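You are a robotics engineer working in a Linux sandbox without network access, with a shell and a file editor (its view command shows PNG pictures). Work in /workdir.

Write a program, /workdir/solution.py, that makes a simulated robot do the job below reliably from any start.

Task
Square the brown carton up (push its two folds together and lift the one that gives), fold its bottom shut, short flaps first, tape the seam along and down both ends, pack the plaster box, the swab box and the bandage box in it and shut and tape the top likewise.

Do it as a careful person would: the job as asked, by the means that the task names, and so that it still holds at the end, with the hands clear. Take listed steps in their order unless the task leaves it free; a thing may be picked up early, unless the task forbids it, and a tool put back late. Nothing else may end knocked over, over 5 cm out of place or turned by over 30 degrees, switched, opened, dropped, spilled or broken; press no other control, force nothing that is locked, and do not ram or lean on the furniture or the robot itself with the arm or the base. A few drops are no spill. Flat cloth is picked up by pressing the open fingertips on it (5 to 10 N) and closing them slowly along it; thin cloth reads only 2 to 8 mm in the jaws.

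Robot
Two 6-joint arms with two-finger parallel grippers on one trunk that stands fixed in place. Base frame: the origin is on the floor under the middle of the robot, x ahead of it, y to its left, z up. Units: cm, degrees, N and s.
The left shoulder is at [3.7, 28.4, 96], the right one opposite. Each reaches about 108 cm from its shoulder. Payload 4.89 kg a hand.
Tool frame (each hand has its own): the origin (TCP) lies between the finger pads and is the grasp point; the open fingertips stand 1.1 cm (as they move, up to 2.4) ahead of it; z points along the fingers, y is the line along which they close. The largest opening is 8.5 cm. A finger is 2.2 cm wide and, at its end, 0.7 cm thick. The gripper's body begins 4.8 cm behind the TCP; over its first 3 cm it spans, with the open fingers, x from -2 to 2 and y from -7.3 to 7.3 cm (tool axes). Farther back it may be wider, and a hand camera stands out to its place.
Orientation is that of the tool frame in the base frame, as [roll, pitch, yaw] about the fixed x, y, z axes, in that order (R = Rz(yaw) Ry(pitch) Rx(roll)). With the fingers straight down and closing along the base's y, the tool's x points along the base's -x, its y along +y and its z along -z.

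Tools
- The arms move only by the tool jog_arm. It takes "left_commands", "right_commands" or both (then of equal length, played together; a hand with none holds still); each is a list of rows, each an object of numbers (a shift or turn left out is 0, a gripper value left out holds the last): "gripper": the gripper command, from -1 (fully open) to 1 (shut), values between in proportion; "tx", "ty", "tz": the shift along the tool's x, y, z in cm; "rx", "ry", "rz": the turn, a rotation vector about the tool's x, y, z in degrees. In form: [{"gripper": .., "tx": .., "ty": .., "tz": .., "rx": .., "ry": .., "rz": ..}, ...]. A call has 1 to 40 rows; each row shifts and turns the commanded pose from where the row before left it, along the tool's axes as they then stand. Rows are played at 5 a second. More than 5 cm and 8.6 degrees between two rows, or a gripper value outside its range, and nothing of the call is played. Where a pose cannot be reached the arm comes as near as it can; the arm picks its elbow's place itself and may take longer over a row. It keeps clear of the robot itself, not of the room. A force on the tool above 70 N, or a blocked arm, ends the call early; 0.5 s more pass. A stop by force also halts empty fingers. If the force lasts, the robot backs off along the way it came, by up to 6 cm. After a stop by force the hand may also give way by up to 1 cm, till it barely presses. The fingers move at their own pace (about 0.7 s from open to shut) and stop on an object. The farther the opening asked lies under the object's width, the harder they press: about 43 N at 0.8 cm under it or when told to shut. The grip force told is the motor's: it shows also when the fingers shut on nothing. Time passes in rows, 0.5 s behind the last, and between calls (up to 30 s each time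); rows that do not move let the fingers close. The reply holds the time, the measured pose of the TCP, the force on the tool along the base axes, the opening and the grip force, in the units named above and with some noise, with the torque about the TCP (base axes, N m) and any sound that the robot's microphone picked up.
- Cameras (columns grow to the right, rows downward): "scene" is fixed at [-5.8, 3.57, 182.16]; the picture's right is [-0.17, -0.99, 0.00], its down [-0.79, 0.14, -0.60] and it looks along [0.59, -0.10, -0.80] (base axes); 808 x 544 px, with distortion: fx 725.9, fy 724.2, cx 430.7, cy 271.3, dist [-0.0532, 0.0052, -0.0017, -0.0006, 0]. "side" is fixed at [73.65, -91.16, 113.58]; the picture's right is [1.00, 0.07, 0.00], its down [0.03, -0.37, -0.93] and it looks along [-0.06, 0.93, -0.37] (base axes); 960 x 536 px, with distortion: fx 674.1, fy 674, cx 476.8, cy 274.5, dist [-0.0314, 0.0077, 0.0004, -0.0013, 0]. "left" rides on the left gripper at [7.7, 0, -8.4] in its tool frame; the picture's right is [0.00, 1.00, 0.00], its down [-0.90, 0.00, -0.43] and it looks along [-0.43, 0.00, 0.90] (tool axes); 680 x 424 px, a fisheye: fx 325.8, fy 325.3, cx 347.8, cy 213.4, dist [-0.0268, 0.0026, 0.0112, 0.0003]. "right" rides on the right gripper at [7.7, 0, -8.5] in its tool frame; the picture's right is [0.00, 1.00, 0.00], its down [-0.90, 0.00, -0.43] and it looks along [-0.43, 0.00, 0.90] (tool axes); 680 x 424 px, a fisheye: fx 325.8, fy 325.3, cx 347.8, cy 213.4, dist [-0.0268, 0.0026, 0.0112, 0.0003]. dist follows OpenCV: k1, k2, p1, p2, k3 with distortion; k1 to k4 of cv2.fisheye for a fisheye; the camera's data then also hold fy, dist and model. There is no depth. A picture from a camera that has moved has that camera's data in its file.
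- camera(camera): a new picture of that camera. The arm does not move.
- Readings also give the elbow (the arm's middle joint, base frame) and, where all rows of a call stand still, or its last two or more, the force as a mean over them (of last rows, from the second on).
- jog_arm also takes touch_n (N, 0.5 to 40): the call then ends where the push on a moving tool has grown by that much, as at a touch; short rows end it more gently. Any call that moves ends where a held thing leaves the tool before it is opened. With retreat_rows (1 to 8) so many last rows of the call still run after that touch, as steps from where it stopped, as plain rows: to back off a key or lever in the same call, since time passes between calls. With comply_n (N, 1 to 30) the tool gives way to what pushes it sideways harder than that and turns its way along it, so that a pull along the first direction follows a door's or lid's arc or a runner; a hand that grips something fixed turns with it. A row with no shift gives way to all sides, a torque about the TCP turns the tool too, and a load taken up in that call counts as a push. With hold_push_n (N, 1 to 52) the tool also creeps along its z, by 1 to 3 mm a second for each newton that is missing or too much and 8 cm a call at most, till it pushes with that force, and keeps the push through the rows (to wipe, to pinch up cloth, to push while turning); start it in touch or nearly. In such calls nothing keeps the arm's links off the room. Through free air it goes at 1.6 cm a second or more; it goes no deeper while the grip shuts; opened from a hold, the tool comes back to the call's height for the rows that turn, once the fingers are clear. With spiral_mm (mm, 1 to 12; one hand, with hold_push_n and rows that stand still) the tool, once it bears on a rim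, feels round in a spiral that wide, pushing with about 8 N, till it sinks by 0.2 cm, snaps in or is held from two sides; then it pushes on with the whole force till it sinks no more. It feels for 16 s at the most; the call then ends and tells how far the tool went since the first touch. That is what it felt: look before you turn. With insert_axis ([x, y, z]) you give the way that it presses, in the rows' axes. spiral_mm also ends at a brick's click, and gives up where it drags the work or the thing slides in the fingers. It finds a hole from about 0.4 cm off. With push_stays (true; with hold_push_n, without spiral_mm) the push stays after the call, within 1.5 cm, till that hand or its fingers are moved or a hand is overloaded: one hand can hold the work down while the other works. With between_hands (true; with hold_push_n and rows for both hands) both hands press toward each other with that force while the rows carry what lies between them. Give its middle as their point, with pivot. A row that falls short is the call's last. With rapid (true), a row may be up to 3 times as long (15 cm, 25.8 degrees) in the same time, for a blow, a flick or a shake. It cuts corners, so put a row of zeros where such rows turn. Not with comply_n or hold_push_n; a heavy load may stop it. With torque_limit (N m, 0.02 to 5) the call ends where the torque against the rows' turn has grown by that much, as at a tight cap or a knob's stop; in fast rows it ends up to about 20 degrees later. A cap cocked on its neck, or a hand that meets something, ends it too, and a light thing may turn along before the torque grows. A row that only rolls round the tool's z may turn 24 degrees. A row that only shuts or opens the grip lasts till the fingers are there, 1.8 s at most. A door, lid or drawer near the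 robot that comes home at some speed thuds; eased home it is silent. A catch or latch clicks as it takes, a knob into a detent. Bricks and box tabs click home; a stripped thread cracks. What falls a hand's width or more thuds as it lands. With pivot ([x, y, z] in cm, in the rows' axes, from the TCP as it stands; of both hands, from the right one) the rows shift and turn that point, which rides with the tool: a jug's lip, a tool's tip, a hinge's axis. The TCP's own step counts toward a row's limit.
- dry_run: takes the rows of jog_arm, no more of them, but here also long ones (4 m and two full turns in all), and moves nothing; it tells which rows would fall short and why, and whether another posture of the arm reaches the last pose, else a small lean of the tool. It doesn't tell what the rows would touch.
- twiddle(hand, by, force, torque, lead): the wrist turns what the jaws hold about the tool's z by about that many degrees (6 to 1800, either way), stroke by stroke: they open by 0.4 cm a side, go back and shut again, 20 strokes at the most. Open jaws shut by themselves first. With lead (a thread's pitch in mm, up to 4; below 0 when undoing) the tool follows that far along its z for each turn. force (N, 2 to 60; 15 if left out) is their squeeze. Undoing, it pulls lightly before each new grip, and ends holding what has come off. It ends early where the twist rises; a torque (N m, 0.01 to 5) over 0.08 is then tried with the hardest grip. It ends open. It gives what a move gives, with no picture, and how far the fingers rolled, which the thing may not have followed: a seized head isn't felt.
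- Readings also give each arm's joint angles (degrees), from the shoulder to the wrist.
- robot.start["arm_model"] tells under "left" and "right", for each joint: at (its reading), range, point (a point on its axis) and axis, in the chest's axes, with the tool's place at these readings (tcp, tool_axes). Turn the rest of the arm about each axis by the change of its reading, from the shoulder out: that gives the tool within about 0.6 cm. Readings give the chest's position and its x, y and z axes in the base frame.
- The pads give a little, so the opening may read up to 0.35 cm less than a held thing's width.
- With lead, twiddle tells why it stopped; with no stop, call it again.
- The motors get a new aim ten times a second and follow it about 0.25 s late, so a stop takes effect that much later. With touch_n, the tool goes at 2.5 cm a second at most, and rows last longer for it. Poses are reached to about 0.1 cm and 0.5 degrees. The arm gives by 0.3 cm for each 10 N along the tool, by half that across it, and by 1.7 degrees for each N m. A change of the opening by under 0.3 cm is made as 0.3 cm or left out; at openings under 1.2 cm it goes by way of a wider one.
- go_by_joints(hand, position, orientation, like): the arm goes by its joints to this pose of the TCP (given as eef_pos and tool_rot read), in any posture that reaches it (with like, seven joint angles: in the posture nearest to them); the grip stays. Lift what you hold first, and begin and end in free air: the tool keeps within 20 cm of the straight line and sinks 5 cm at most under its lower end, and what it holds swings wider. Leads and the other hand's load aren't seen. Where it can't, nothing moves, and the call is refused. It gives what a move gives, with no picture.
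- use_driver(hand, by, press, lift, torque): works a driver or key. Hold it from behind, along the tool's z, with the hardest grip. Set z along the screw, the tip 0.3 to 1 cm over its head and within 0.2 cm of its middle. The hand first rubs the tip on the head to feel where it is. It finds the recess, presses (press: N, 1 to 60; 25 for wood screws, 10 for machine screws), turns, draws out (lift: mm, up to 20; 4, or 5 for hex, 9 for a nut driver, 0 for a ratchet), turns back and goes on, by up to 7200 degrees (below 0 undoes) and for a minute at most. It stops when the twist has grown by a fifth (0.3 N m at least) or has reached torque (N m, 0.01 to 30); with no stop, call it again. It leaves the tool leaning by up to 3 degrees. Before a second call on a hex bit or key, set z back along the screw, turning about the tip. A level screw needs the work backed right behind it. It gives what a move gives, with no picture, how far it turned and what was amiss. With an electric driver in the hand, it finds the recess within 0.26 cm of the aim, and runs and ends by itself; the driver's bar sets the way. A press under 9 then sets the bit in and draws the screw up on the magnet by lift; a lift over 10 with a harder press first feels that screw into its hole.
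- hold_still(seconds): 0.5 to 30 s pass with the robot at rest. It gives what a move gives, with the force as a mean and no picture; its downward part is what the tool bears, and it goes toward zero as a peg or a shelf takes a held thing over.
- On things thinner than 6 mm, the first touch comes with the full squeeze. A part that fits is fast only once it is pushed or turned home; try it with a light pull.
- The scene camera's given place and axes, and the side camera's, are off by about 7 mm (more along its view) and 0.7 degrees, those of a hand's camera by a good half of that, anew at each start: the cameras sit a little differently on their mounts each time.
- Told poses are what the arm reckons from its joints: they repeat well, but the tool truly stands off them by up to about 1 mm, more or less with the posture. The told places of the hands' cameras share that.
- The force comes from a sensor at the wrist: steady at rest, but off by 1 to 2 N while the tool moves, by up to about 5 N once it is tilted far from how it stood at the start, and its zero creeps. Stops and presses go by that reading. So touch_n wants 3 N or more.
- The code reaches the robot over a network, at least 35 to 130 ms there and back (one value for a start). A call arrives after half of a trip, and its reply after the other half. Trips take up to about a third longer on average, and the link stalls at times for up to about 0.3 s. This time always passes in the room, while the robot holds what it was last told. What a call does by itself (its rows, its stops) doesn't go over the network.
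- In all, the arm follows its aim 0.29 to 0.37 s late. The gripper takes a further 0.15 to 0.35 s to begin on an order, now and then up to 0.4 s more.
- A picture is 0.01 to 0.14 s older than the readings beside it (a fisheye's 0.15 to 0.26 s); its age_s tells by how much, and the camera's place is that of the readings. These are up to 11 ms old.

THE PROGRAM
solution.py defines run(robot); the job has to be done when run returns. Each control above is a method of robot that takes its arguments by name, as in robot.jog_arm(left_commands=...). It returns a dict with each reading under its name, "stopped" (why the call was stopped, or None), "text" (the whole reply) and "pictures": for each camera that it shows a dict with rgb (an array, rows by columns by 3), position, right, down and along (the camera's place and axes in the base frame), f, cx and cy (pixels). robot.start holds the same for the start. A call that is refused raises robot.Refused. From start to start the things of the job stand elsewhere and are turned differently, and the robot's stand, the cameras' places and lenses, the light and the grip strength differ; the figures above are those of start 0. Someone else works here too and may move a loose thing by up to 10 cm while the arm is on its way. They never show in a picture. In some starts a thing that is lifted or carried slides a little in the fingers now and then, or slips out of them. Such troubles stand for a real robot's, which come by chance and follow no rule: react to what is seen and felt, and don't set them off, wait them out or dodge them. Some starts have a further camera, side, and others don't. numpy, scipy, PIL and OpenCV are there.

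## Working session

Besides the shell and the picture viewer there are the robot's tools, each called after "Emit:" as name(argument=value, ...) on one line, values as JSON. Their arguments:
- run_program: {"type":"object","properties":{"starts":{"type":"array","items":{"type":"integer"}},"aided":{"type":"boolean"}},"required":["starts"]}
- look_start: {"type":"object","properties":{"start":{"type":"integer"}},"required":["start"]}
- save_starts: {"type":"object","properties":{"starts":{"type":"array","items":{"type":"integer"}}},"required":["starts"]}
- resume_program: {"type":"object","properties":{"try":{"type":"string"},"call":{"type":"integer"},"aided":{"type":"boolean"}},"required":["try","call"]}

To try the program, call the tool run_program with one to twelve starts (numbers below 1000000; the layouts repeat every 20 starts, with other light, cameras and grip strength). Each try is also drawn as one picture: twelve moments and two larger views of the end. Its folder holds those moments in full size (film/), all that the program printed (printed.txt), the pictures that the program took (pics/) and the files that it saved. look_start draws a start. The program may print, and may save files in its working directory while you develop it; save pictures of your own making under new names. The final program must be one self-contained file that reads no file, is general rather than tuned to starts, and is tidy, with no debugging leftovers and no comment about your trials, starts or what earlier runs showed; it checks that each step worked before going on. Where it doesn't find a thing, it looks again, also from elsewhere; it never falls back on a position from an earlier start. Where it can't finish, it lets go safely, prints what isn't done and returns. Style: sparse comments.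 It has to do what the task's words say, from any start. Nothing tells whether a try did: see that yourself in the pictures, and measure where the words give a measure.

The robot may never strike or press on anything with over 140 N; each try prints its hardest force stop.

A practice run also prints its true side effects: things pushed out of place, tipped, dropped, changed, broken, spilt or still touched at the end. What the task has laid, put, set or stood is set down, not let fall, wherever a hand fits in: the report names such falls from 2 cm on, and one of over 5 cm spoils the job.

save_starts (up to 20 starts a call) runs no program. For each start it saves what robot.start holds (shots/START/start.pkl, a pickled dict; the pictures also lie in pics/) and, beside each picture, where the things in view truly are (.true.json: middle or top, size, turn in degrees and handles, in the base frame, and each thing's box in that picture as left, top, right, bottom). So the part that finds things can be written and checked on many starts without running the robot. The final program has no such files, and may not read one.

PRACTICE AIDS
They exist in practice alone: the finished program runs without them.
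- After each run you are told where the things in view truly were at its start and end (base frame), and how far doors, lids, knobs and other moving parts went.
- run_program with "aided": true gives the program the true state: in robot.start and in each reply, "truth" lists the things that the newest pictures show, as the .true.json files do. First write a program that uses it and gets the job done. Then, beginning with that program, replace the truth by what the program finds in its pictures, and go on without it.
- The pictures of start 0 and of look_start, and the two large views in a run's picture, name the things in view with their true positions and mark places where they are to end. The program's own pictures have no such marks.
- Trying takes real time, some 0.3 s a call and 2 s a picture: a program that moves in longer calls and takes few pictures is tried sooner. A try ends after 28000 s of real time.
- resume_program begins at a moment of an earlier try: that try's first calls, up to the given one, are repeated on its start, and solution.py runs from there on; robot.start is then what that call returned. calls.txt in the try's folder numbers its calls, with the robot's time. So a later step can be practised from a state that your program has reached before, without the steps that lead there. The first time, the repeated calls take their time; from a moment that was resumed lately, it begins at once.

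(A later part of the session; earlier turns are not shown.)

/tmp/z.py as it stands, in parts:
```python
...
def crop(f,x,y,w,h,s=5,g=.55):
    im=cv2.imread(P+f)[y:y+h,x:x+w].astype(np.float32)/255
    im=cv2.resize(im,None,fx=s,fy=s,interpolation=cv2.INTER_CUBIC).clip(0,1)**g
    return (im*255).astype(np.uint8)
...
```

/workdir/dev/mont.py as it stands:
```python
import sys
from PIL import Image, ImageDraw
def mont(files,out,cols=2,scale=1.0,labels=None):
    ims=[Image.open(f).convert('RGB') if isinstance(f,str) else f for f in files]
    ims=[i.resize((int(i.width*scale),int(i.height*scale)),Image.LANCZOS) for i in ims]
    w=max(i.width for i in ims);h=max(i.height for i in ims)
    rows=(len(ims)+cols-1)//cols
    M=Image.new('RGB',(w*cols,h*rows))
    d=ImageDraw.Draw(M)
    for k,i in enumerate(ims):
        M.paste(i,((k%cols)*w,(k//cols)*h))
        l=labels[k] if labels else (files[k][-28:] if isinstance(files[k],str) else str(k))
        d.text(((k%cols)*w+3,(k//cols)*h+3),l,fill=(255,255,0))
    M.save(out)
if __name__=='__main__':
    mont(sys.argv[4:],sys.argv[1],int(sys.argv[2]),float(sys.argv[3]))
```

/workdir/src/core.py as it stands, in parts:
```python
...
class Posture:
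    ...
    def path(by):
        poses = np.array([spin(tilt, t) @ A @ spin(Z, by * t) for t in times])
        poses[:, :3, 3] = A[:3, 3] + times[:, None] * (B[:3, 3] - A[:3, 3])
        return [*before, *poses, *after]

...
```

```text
truly, at the end (base frame, cm): brown carton middle [46.8, -8.7, 77.0], turned -40.0 degrees; plaster box middle [45.6, -17.8, 74.3], turned 140.0 degrees; brown carton inside top [41.9, -14.6, 72.8], turned -40.0 degrees; swab box middle [38.0, -11.3, 74.6], turned 139.0 degrees; bandage box middle [45.2, -17.5, 77.7], turned 140.0 degrees; brown carton right top flap middle [47.4, -19.3, 81.4], turned to 90.0 degrees (shut 90.0, open 0.0); carton leaflet middle [64.9, -23.2, 85.3], turned -91.0 degrees; brown carton right wall middle [50.3, -21.8, 77.0], turned to 90.7 degrees (shut 90.0, open 0.0); brown carton front top flap middle [44.4, -11.6, 81.8], turned to 90.3 degrees (shut 90.0, open 0.0); red tape gun middle [52.7, -57.5, 74.9], turned -9.0 degrees; brown carton back top flap middle [39.2, -17.4, 81.8], turned to 90.1 degrees (shut 90.0, open 0.0); brown carton left top flap middle [36.1, -9.8, 81.4], turned to 90.0 degrees (shut 90.0, open 0.0); brown carton back wall middle [36.8, -20.3, 77.0], turned to 89.3 degrees (shut 90.0, open 0.0); brown carton right bottom flap middle [47.4, -19.3, 72.5], turned to 89.7 degrees (shut 90.0, open 0.0); brown carton left wall middle [33.2, -7.3, 77.0], turned to 90.7 degrees (shut 90.0, open 0.0); brown carton front bottom flap middle [44.4, -11.6, 72.2], turned to 90.0 degrees (shut 90.0, open 0.0)
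truly, parts that move: brown carton back top flap turns from 90 (shut) to 0 (open) degrees: 0 at the start, -39.3 to 90.7 on the way, 90.1 at the end; brown carton front top flap turns from 90 (shut) to 0 (open) degrees: 0 at the start, -36.5 to 90.3 on the way, 90.3 at the end; brown carton right top flap turns from 90 (shut) to 0 (open) degrees: -0 at the start, -0 to 96.3 on the way, 90 at the end; brown carton back wall turns from 90 (shut) to 0 (open) degrees: 178 at the start, 45.2 to 178 on the way, 89.3 at the end; brown carton left top flap turns from 90 (shut) to 0 (open) degrees: 0 at the start, 0 to 97.7 on the way, 90 at the end; brown carton right wall turns from 90 (shut) to 0 (open) degrees: 2 at the start, 2 to 134.8 on the way, 90.7 at the end; brown carton left wall turns from 90 (shut) to 0 (open) degrees: 2 at the start, 2 to 134.8 on the way, 90.7 at the end; brown carton back bottom flap turns from 90 (shut) to 0 (open) degrees: 0 at the start, -3.4 to 90.3 on the way, 90 at the end
The carton is packed, and taped at both ends.

start 543: the program ran to its end; ended at 726 s after 325 calls; force stops 1, the hardest at 70 N; side effects: none; picture: runs/072_start543/film.png
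truly, at the start (base frame, cm): brown carton middle [40.9, -14.1, 72.2], turned -99.0 degrees; plaster box middle [31.5, 13.5, 73.6], turned -103.0 degrees; brown carton inside top [36.8, -13.4, 79.8], turned -99.0 degrees; swab box middle [41.6, 7.5, 73.9], turned -87.0 degrees; bandage box middle [52.6, 12.3, 73.8], turned 164.0 degrees; carton leaflet middle [64.5, -23.2, 85.3], turned -90.0 degrees; brown carton back top flap middle [47.2, -30.2, 73.1], turned to 0.0 degrees (shut 90.0, open 0.0); brown carton right top flap middle [46.2, -33.6, 72.4], turned to -0.0 degrees (shut 90.0, open 0.0); brown carton back wall middle [38.6, -28.9, 73.1], turned to 178.0 degrees (shut 90.0, open 0.0); brown carton right wall middle [38.1, -32.4, 72.4], turned to 2.0 degrees (shut 90.0, open 0.0); brown carton front top flap middle [49.5, -15.4, 72.2], turned to 0.0 degrees (shut 90.0, open 0.0); brown carton left top flap middle [49.6, -11.9, 72.8], turned to 0.0 degrees (shut 90.0, open 0.0); brown carton back bottom flap middle [30.1, -27.6, 73.1], turned to 0.0 degrees (shut 90.0, open 0.0); brown carton right bottom flap middle [29.9, -31.1, 72.4], turned to -0.0 degrees (shut 90.0, open 0.0); red tape gun middle [50.3, -56.7, 74.9], turned -9.0 degrees; brown carton left wall middle [41.5, -10.6, 72.8], turned to 2.0 degrees (shut 90.0, open 0.0)
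truly, at the end (base frame, cm): brown carton middle [46.9, -9.8, 77.0], turned -44.0 degrees; plaster box middle [45.4, -19.0, 74.3], turned 137.0 degrees; brown carton inside top [41.6, -15.3, 72.8], turned -44.0 degrees; swab box middle [37.9, -12.1, 74.6], turned 136.0 degrees; bandage box middle [44.6, -18.8, 77.7], turned 135.0 degrees; brown carton right top flap middle [46.9, -20.3, 81.4], turned to 90.0 degrees (shut 90.0, open 0.0); brown carton right wall middle [49.6, -23.0, 77.0], turned to 90.9 degrees (shut 90.0, open 0.0); carton leaflet middle [64.6, -23.2, 85.3], turned -90.0 degrees; brown carton front top flap middle [44.3, -12.5, 81.8], turned to 90.3 degrees (shut 90.0, open 0.0); red tape gun middle [52.9, -57.6, 74.9], turned -9.0 degrees; brown carton left top flap middle [36.2, -10.2, 81.4], turned to 90.0 degrees (shut 90.0, open 0.0); brown carton back top flap middle [38.8, -17.9, 81.8], turned to 90.1 degrees (shut 90.0, open 0.0); brown carton left wall middle [33.5, -7.5, 77.0], turned to 90.9 degrees (shut 90.0, open 0.0); brown carton back wall middle [36.1, -20.7, 77.0], turned to 89.1 degrees (shut 90.0, open 0.0); brown carton right bottom flap middle [46.9, -20.3, 72.5], turned to 89.7 degrees (shut 90.0, open 0.0); brown carton front bottom flap middle [44.3, -12.5, 72.2], turned to 90.0 degrees (shut 90.0, open 0.0)
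truly, parts that move: brown carton back top flap turns from 90 (shut) to 0 (open) degrees: 0 at the start, -40.6 to 90.7 on the way, 90.1 at the end; brown carton right top flap turns from 90 (shut) to 0 (open) degrees: -0 at the start, -0 to 96.9 on the way, 90 at the end; brown carton back wall turns from 90 (shut) to 0 (open) degrees: 178 at the start, 45.1 to 178 on the way, 89.1 at the end; brown carton right wall turns from 90 (shut) to 0 (open) degrees: 2 at the start, 2 to 134.9 on the way, 90.9 at the end; brown carton front top flap turns from 90 (shut) to 0 (open) degrees: 0 at the start, -35 to 90.3 on the way, 90.3 at the end; brown carton left top flap turns from 90 (shut) to 0 (open) degrees: 0 at the start, 0 to 98.4 on the way, 90 at the end; brown carton back bottom flap turns from 90 (shut) to 0 (open) degrees: 0 at the start, -2 to 90.3 on the way, 90 at the end; brown carton right bottom flap turns from 90 (shut) to 0 (open) degrees: -0 at the start, -0 to 97.6 on the way, 89.7 at the end
The carton is packed, and taped at both ends.
```

```bash
cd /workdir; python3 - <<'E'
import glob,sys,os,re
sys.path.insert(0,'dev')
from mont import mont
from PIL import Image, ImageEnhance
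ds=sorted(glob.glob('runs/072_start*'))
fs=[];ls=[]
for d in ds:
    for h in ('left','right'):
        f=sorted(glob.glob(d+'/pics/*_%s.png'%h))[-1]
        im=Image.open(f).convert('RGB').crop((150,0,530,300))
        fs.append(ImageEnhance.Brightness(im).enhance(1.3)); ls.append(d[-3:]+' '+os.path.basename(f))
mont(fs,'/tmp/end2.png',4,0.9,ls)
for d in sorted(glob.glob('runs/07[12]_start*')):
    print(d[-3:],' '.join(os.path.basename(f)[:5].replace('_','') for f in sorted(glob.glob(d+'/pics/*.png')) if not os.path.basename(f).startswith('000')))
E
grep -v -E '^[0-9]+ [0-9.]+ s (jog_arm|dry_run|camera|hold_still|go_by_joints)$' runs/07[12]_start*/calls.txt | head -20; head -c 600 runs/072_start543/pics/004_left.json
```

```text
480 004l 005r 009l 010r 041l 042r 061l 062r 082r 083l 087r 090r 099l 131l 132r 146l 147r 162l 163r 170l 171r 175l 178l 193l 194r 197l 200l 215l 216r 219l 222l 237l 238r 241l 242r 260r 261l 264r 267r 270r 280l 309l 310r
481 004l 005r 009l 010r 040l 041r 063l 064r 085r 086l 090r 093r 101l 138l 139r 154l 155r 169l 170r 177l 178r 182l 185l 200l 201r 204l 207l 222l 223r 227l 230l 245l 246r 249l 250r 267r 268l 271r 274r 282l 322l 323r
482 004l 005r 009l 010r 021l 022r 053l 054r 072l 073r 093r 094l 098r 101r 109l 142l 143r 158l 159r 173l 174r 182l 183r 186l 189l 204l 205r 208l 212l 226l 227r 230l 234l 242l 243r 246l 250l 264l 265r 268l 269r 286r 287l 291r 294r 301l 331l 332r
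483 004l 005r 009l 010r 021l 022r 052l 053r 073l 074r 095r 096l 100r 116r 119r 127l 159l 160r 164l 165r 181l 182r 198l 199r 207l 208r 211l 214l 229l 230r 233l 236l 251l 252r 255l 258l 272l 273r 277l 278r 296r 297l 300r 303r 314l 345l 346r 349l 350r
485 004l 005r 009l 010r 041l 042r 062l 063r 085r 086l 090r 093r 096r 107l 141l 142r 157l 158r 174l 175r 182l 183r 187l 190l 205l 206r 209l 212l 226l 227r 231l 234l 248l 249r 252l 253r 271r 272l 275r 278r 286l 315l 316r
486 004l 005r 009l 010r 041l 042r 062l 063r 083r 084l 088r 091r 100l 128r 146r 149r 152r 170l 171r 184l 185r 202l 203r 211l 212r 215l 218l 228l 229r 232l 235l 250l 251r 254l 257l 271l 272r 275l 279l 288l 289r 292l 295l 310l 311r 314l 315r 332r 333l 336r 339r 347l 376l 377r
487 004l 005r 009l 010r 021l 022r 053l 054r 071l 072r 092r 093l 097r 100r 108l 140l 141r 154l 155r 171l 172r 180l 181r 184l 188l 202l 203r 206l 210l 224l 225r 228l 231l 246l 247r 250l 251r 269r 270l 273r 276r 283l 313l 314r
490 004l 005r 009l 010r 040l 041r 059l 060r 080r 081l 085r 088r 097l 127r 143r 146r 162l 163r 177l 178r 194l 195r 202l 203r 207l 210l 224l 225r 229l 232l 246l 247r 250l 253l 268l 269r 272l 273r 290r 291l 294r 297r 305l 335l 336r
493 004l 005r 009l 010r 040l 041r 060l 061r 081r 082l 086r 089r 098l 130l 131r 145l 146r 163l 164r 172l 173r 176l 179l 194l 195r 198l 201l 216l 217r 220l 223l 232l 233r 236l 240l 254l 255r 258l 259r 277r 278l 281r 284r 291l 321l 322r
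496 004l 005r 009l 010r 040l 041r 061l 062r 082r 083l 087r 090r 099l 130l 131r 146l 147r 163l 164r 171l 172r 176l 179l 194l 195r 198l 201l 216l 217r 220l 223l 238l 239r 242l 243r 261r 262l 265r 268r 275l 306l 307r
497 004l 005r 009l 010r 041l 042r 063l 064r 084r 085l 089r 093r 101l 133l 134r 148l 149r 164l 165r 173l 174r 177l 180l 195l 196r 199l 202l 217l 218r 221l 224l 239l 240r 243l 244r 262r 263l 266r 269r 277l 307l 308r
499 004l 005r 009l 010r 022l 023r 055l 056r 074l 075r 096r 097l 101r 104r 112l 145l 146r 159l 160r 176l 177r 185l 186r 189l 192l 207l 208r 211l 215l 229l 230r 233l 236l 251l 252r 255l 256r 273r 274l 278r 281r 288l 318l 319r
504 004l 005r 009l 010r 041l 042r 059l 060r 080r 081l 085r 088r 097l 135l 136r 150l 151r 166l 167r 175l 176r 179l 182l 193l 196l 211l 212r 215l 218l 233l 234r 237l 244l 258l 259r 263l 264r 281r 282l 285r 288r 296l 326l 327r
508 004l 005r 009l 010r 021l 022r 053l 054r 073l 074r 094r 095l 099r 102r 110l 143l 144r 159l 160r 176l 177r 185l 186r 190l 193l 207l 208r 211l 215l 229l 230r 233l 236l 250l 251r 254l 255r 272r 273l 276r 279r 287l 317l 318r
509 004l 005r 009l 010r 021l 022r 055l 056r 073l 074r 094r 095l 099r 115r 119r 127l 159l 160r 174l 175r 192l 193r 200l 201r 205l 208l 222l 223r 226l 229l 244l 245r 248l 251l 265l 266r 270l 271r 288r 289l 292r 295r 303l 333l 334r
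511 003l 005r 009l 010r 041l 042r 065l 066r 086r 087l 091r 094r 102l 134l 135r 149l 150r 165l 166r 173l 174r 178l 181l 196l 197r 200l 203l 218l 219r 222l 229l 244l 245r 248l 249r 267r 268l 271r 274r 281l 313l 314r
512 004l 005r 009l 010r 022l 023r 054l 055r 075l 076r 096r 097l 101r 104r 108r 118l 151l 152r 167l 168r 182l 183r 191l 192r 195l 198l 213l 214r 217l 220l 235l 236r 239l 242l 257l 258r 261l 262r 279r 280l 283r 287r 290r 299l 330l 331r
514 004l 005r 009l 010r 041l 042r 062l 063r 083r 084l 088r 091r 094r 103l 135l 136r 150l 151r 166l 167r 174l 175r 179l 182l 197l 198r 201l 204l 219l 220r 223l 226l 241l 242r 245l 246r 264r 265l 268r 271r 274r 282l 312l 313r 316l 317r 330r 331l 334r 337r 340r 348l 377l 378r
515 004l 005r 009l 010r 042l 043r 061l 062r 083r 084l 088r 091r 105r 106l 110r 113r 121l 154l 155r 168l 170r 185l 186r 194l 195r 198l 201l 216l 217r 220l 223l 238l 239r 242l 245l 260l 261r 264l 265r 282r 283l 286r 289r 297l 326l 327r
518 004l 005r 009l 010r 021l 022r 054l 055r 072l 073r 093r 094l 098r 101r 109l 141l 142r 156l 157r 173l 174r 182l 183r 187l 190l 200l 201r 204l 207l 222l 223r 226l 229l 243l 244r 248l 251l 265l 266r 269l 270r 288r 289l 292r 295r 303l 331l 332r
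523 004l 005r 009l 010r 021l 022r 053l 054r 074l 075r 096r 097l 101r 117r 120r 129l 161l 162r 165l 166r 182l 183r 198l 199r 207l 208r 211l 215l 229l 230r 233l 236l 251l 252r 255l 258l 272l 273r 277l 278r 296r 297l 300r 303r 313l 343l 344r 347l 348r
543 004l 005r 009l 010r 021l 022r 053l 054r 073l 074r 095r 096l 100r 116r 119r 127l 159l 160r 164l 165r 181l 182r 199l 200r 208l 209r 212l 215l 227l 228r 231l 234l 249l 250r 253l 256l 271l 272r 275l 278l 292l 293r 296l 297r 315r 316l 320r 323r 332l 365l 366r 369l 370r
{"position": [27.42, 9.65, 116.48], "right": [0.0057, 0.9962, -0.0871], "down": [0.8954, 0.0336, 0.4439], "along": [0.4452, -0.0806, -0.8918], "f": 325.8, "cx": 347.8, "cy": 213.4, "fy": 325.3, "dist": [-0.0268, 0.0026, 0.0112, 0.0003], "model": "fisheye", "age_s": 0.209}
```

View /tmp/end2.png

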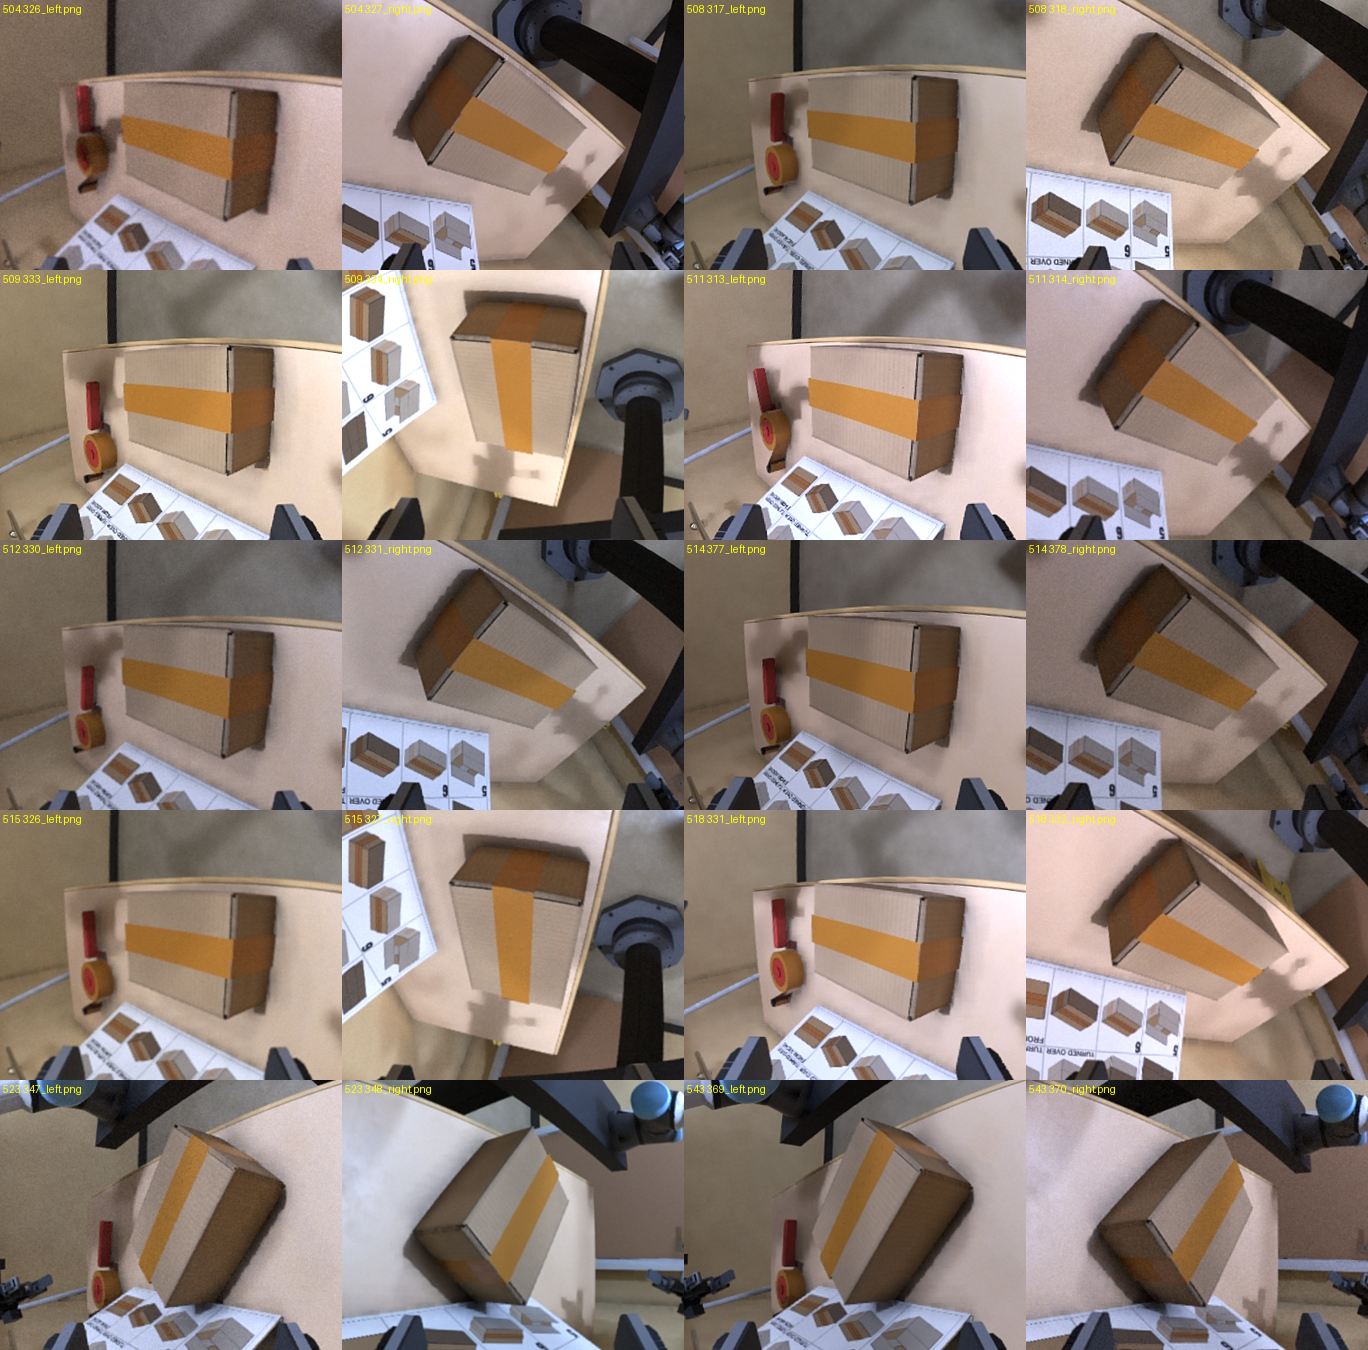

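```bash
cd /workdir; python3 - <<'E'
import glob,sys,os,re
sys.path.insert(0,'dev')
from mont import mont
from PIL import Image, ImageEnhance
def g(s,names):
    d=glob.glob('runs/07[12]_start%d'%s)[0]
    out=[]
    for n in names.split():
        f=d+'/pics/%s_%s.png'%(n[:3],'left' if n[3]=='l' else 'right')
        out.append((ImageEnhance.Brightness(Image.open(f).convert('RGB').crop((100,0,600,400))).enhance(1.3),'%d %s'%(s,n)))
    return out
L=g(514,'274r 282l 312l 313r')+g(514,'316l 317r 330r 331l')+g(515,'088r 091r 105r 106l')+g(486,'100l 128r 146r 149r')+g(490,'097l 127r 143r 146r')
mont([a for a,b in L],'/tmp/x1.png',4,0.7,[b for a,b in L])
L=g(543,'208l 212l 215l 227l 228r')+g(543,'231l 234l 249l 250r 253l')+g(482,'230l 234l 242l 243r 246l')+g(493,'220l 223l 232l 233r 236l')+g(504,'179l 182l 193l 196l 211l')+g(518,'187l 190l 200l 201r 204l')
mont([a for a,b in L],'/tmp/x2.png',5,0.55,[b for a,b in L])
E
grep -n "def seal" -A75 solution.py | head -130
```

```text
1465:    def seal(self, stance):
1466-        """Shuts the flaps that stand up, short ones first, and tapes them."""
1467-        for attempt in range(5):
1468-            if not alike(self.places['carton'], self.place, 360, 0.5 if attempt == 2 else 4):
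1469-                self.turn(self.stance)
1470-            folded = self.stance == stance or self.attempt(self.fold_short)
1471-            if folded and self.attempt(self.fold_long, stance, attempt > 0):
1472-                self.tape()
1473-                if self.taped(stance):
1474-                    return
1475-            else:
1476-                before = self.stance
1477-                self.see(before, stance)
1478-                self.stand(before, self.places['carton'])
1479-        raise Failed('the flaps do not stay shut')
1480-
1481-    def taped(self, stance):
1482-        shows = np.nan
1483-        for slants, towards in ((48, 42, 35), TOWARDS), ((55, 48, 40), (-15, -5, 5, 15, 25)):
1484-            shows = np.fmax(shows, tape_shows(self.see(stance, slants=slants, towards=towards), self.mouth))
1485-            if (shows > 0.12).all():
1486-                break
1487-        return not (shows <= 0.12).any()
1488-
1489-    def tape(self):
1490-        arms = self.arms
1491-        for attempt in range(5):
1492-            self.stand(self.stance, self.level(find_seam(self.see(self.stance, hands=['right']), self.mouth)))
1493-            self.take_gun()
1494-            if (self.bring_gun() or attempt > 1) and self.holds('right'):
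1495-                break
1496-            self.put_back('right')
1497-            arms.bear('left', 20)
1498-        else:
1499-            raise Failed('cannot hold the tape gun')
1500-        if not self.attempt(self.lay_tape):
1501-            self.lift(np.clip(5 - self.roller()[2], 0, 10), 'right')
1502-        u, _, z = self.roller()
1503-        if u < 5:
1504-            arms.move({'right': [self.gun(max(u, -10), z, -55), self.gun(10, z, -80)]})
1505-        for _ in range(4):
1506-            if self.put_back('right') or not self.attempt(self.take_gun):
1507-                break
1508-        if self.held:
1509-            raise Failed('cannot put the tape gun down')
1510-        self.lift(6, 'left')
1511-
1512-    def gun(self, u, z, angle):
1513-        """The right hand's pose with the gun's roller at this place in the plane of the seam."""
1514-        grasp = self.held['right'][1] if 'right' in self.held else GRASP
1515-        skew = np.interp(u, (-11, 7), (self.skew, 0))
1516-        return self.mouth @ flat(u, 0, z, skew) @ spin(X, 90) @ spin(Z, angle) @ inv(ROLLER) @ grasp
1517-
1518-    def roller(self):
1519-        return apply(inv(self.mouth), (self.arms.pose('right') @ inv(self.held['right'][1]) @ ROLLER)[:3, 3])
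1520-
1521-    def gun_grasp(self, G, _=None):
1522-        def path(back):
1523-            grasp = G @ GRASP
1524-            return [up(9 - 0.75 * back, grasp @ shift(0, 0, -back)), up(0.5, grasp @ shift(0, 0, -1.5)), grasp]
1525-
1526-        return self.plan('take the gun', {'right': (path, (8, 4, 1.5, 0))}, [GUN], least=0.1)['right']
1527-
1528-    def trace_gun(self):
1529-        """Looks from several sides for the gun where it has fallen."""
1530-        best = 0
1531-        for attempt in range(3):
1532-            target = up(4, self.level(self.places[GUN]))[:3, 3]
1533-            views = [self.look({'right': target}, 32 + 6 * attempt, slants, k)[0]
1534-                     for k, slants in enumerate(((0, 10, -10), (-20, -10, 0), (40, 30, 20)))]
1535-            G, score = find_fallen_gun(views, self.table[2, 3], self.on_table)
1536-            if score > max(best, 0.43):
1537-                best = score
1538-                self.enter(GUN, G, *GUN_PARTS)
1539-            if best > 0.7 - 0.15 * attempt:
1540-                return
```

View /tmp/x1.png

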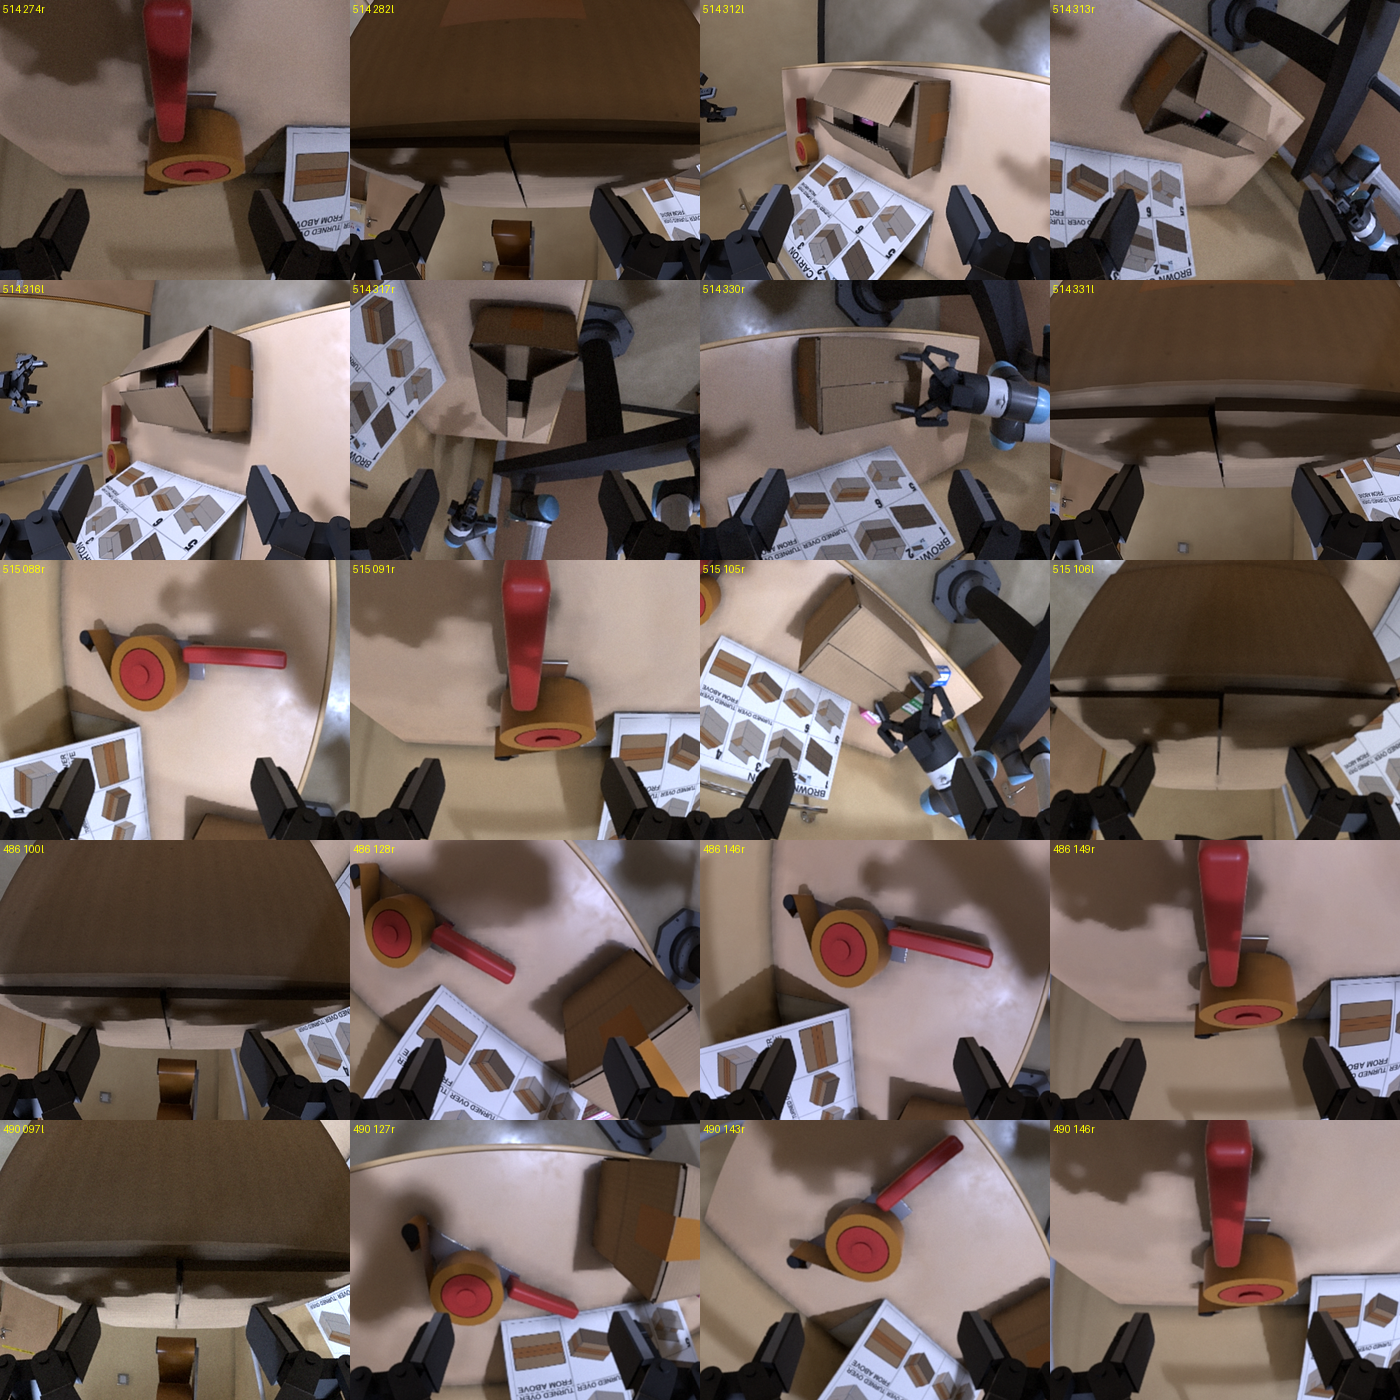

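View /tmp/x2.png

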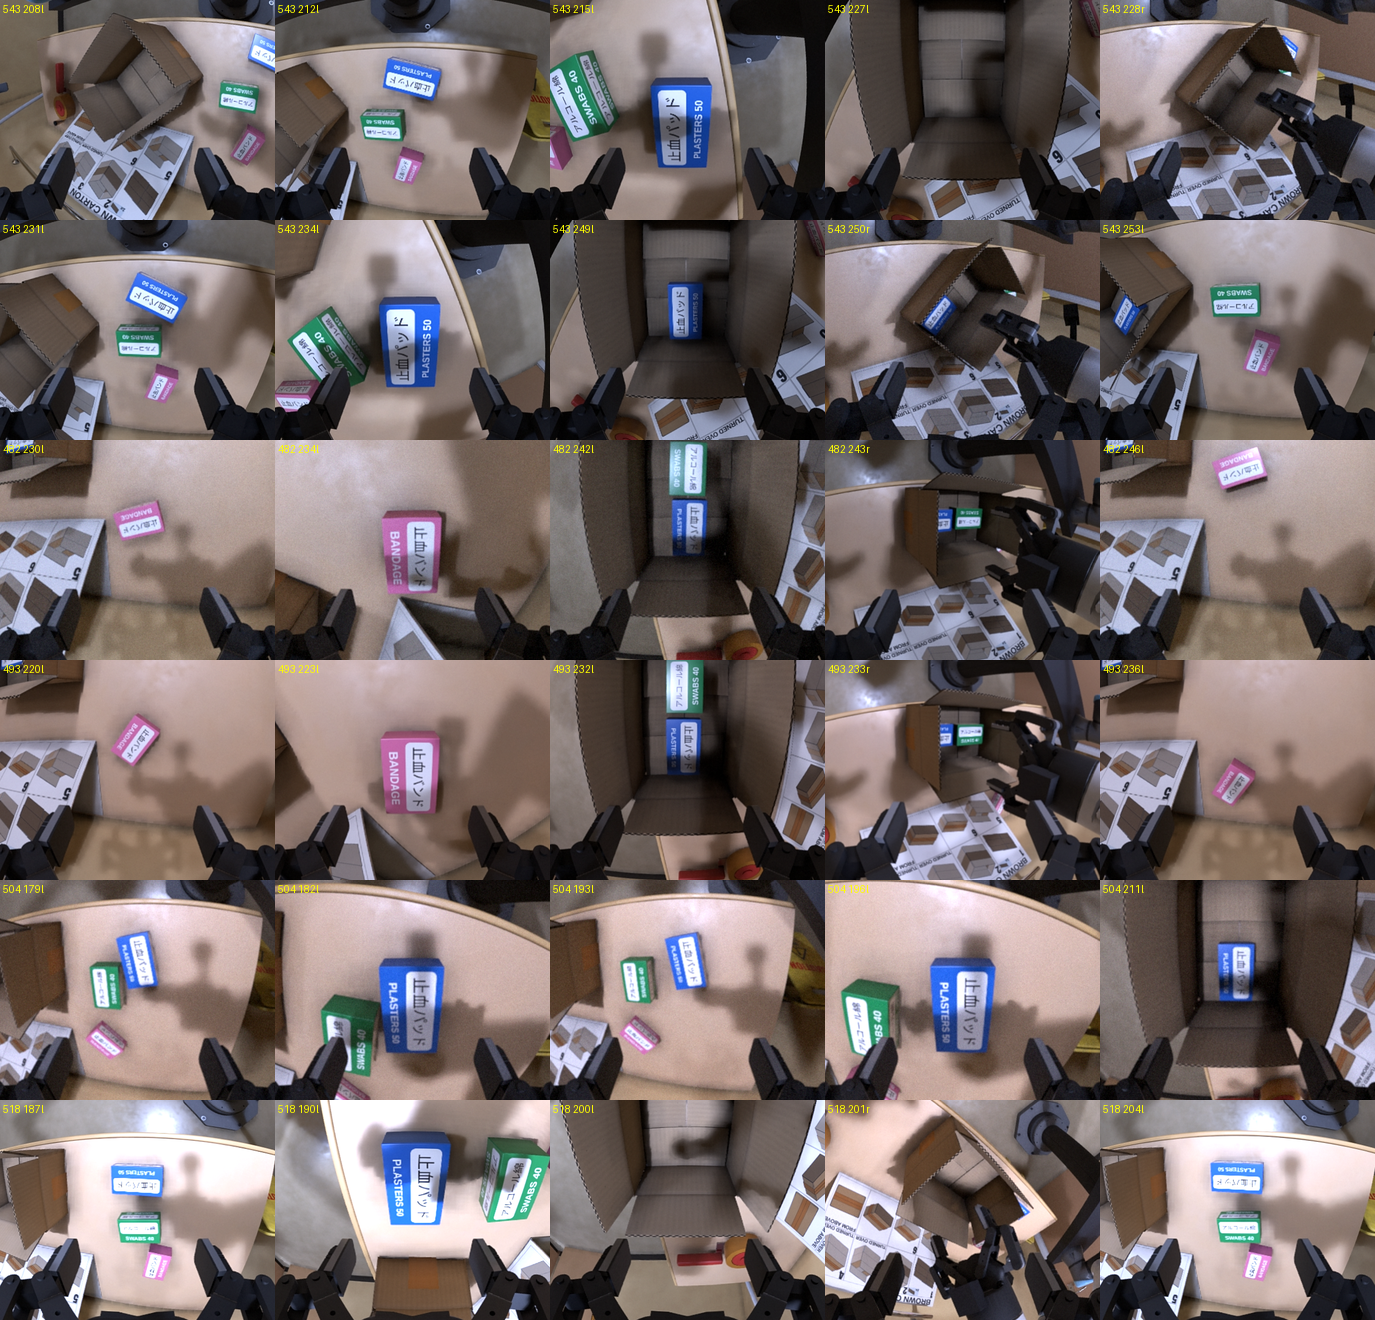

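```bash
cd /workdir; python3 - <<'E'
import glob,sys,os,re
sys.path.insert(0,'dev')
from mont import mont
from PIL import Image, ImageEnhance
def g(s,names):
    d=glob.glob('runs/07[12]_start%d'%s)[0]
    out=[]
    for n in names.split():
        f=d+'/pics/%s_%s.png'%(n[:3],'left' if n[3]=='l' else 'right')
        out.append((ImageEnhance.Brightness(Image.open(f).convert('RGB').crop((150,0,530,300))).enhance(1.3),'%d %s'%(s,n)))
    return out
T={504:'135l 136r',508:'143l 144r',509:'159l 160r',511:'134l 135r',512:'151l 152r',514:'135l 136r',515:'154l 155r',518:'141l 142r',523:'165l 166r',543:'164l 165r',
480:'131l 132r',481:'138l 139r',482:'142l 143r',483:'164l 165r',485:'141l 142r',486:'170l 171r',487:'140l 141r',490:'162l 163r',493:'130l 131r',496:'130l 131r',497:'133l 134r',499:'145l 146r'}
L=sum((g(s,n) for s,n in T.items()),[])
mont([a for a,b in L],'/tmp/x3.png',6,0.66,[b for a,b in L])
E
cmp solution.py runs/072_start543/solution.py && echo same; grep -n -E "open\(|truth|pickle|imwrite|\.save\(|import " solution.py; grep -c '#' solution.py
```

```text
same
2:import itertools
3:import re
4:from contextlib import suppress
5:from functools import partial
7:import cv2
8:import numpy as np
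9:from numpy.linalg import inv, norm
10:from scipy.spatial.transform import Rotation
17
```

View /tmp/x3.png

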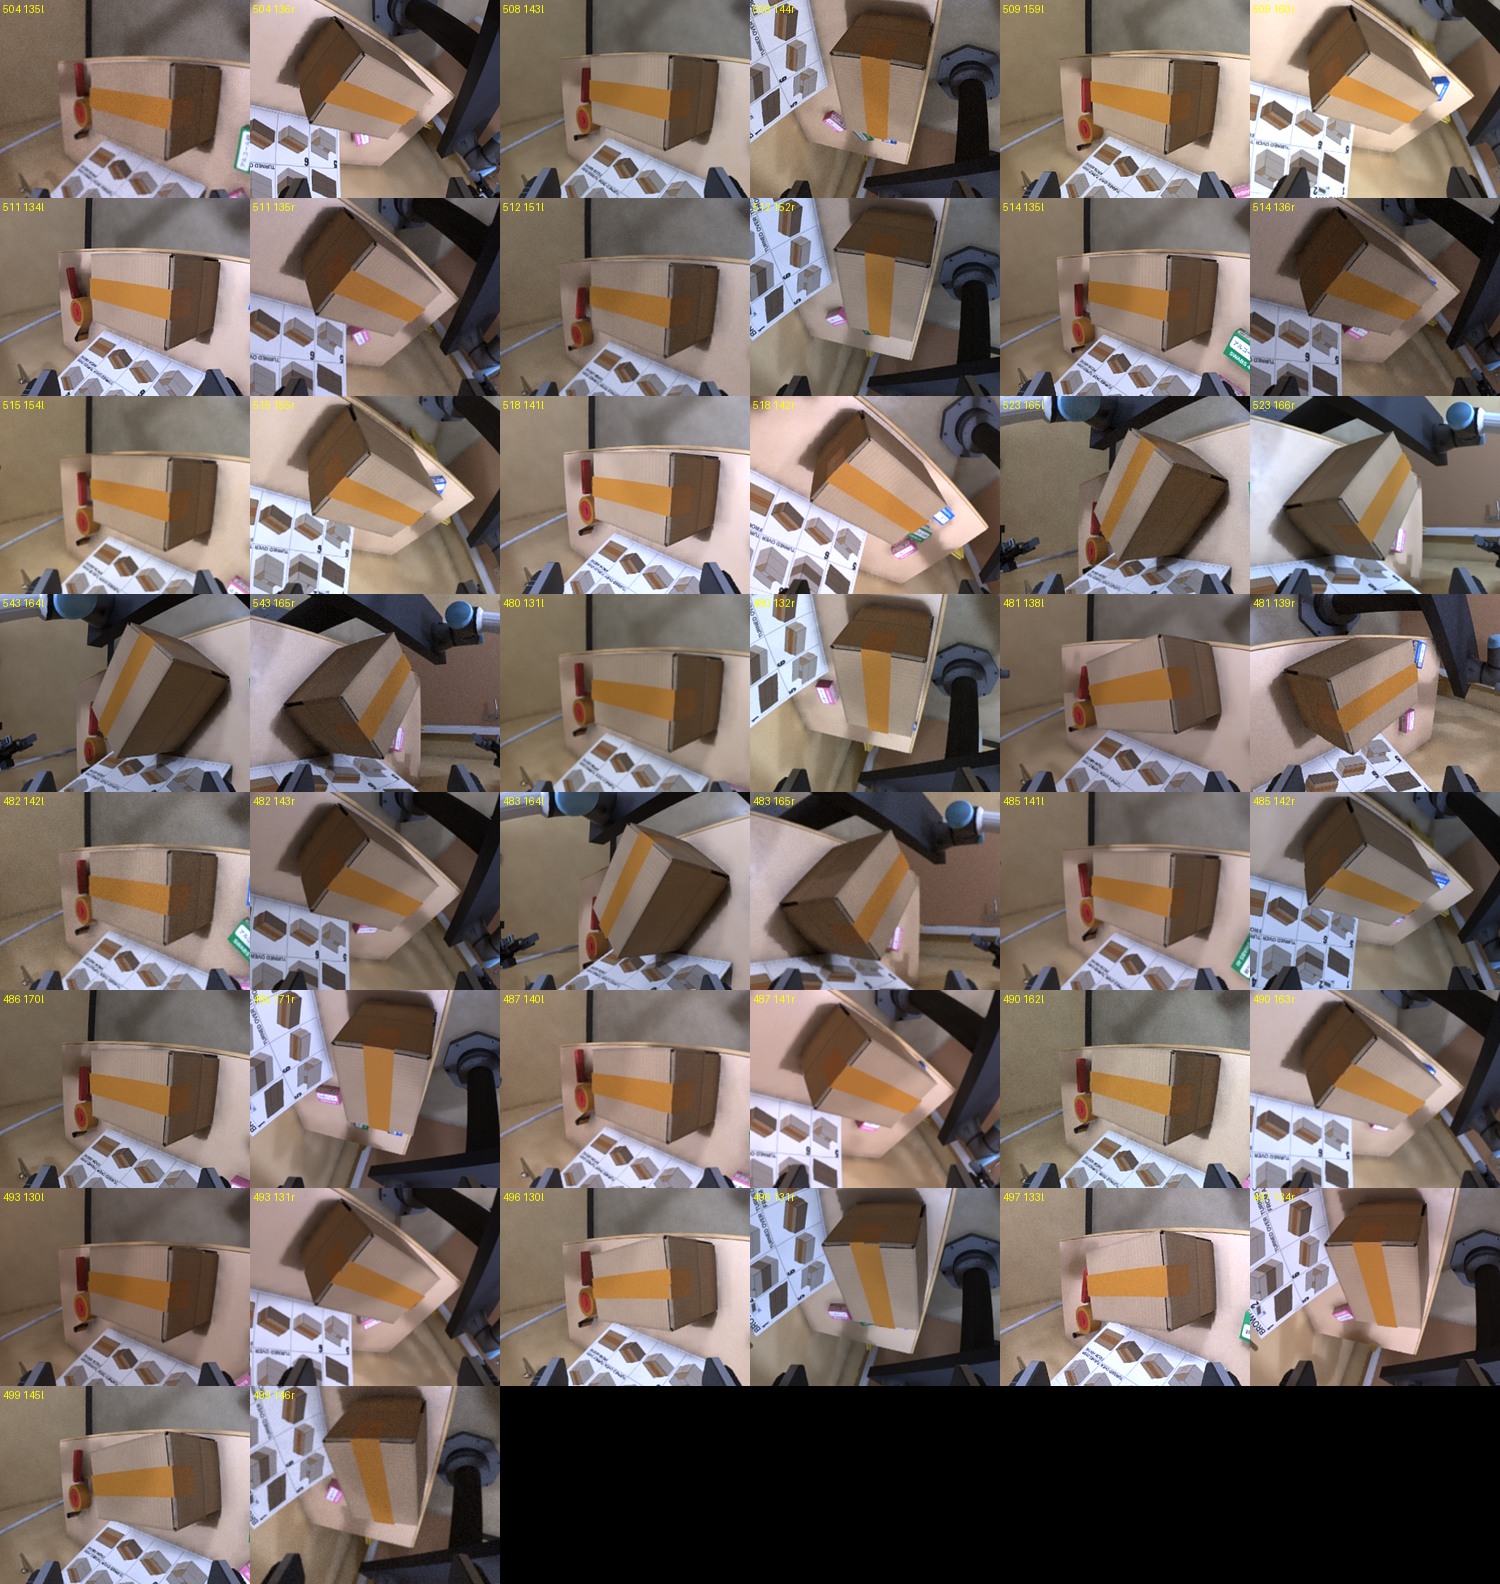

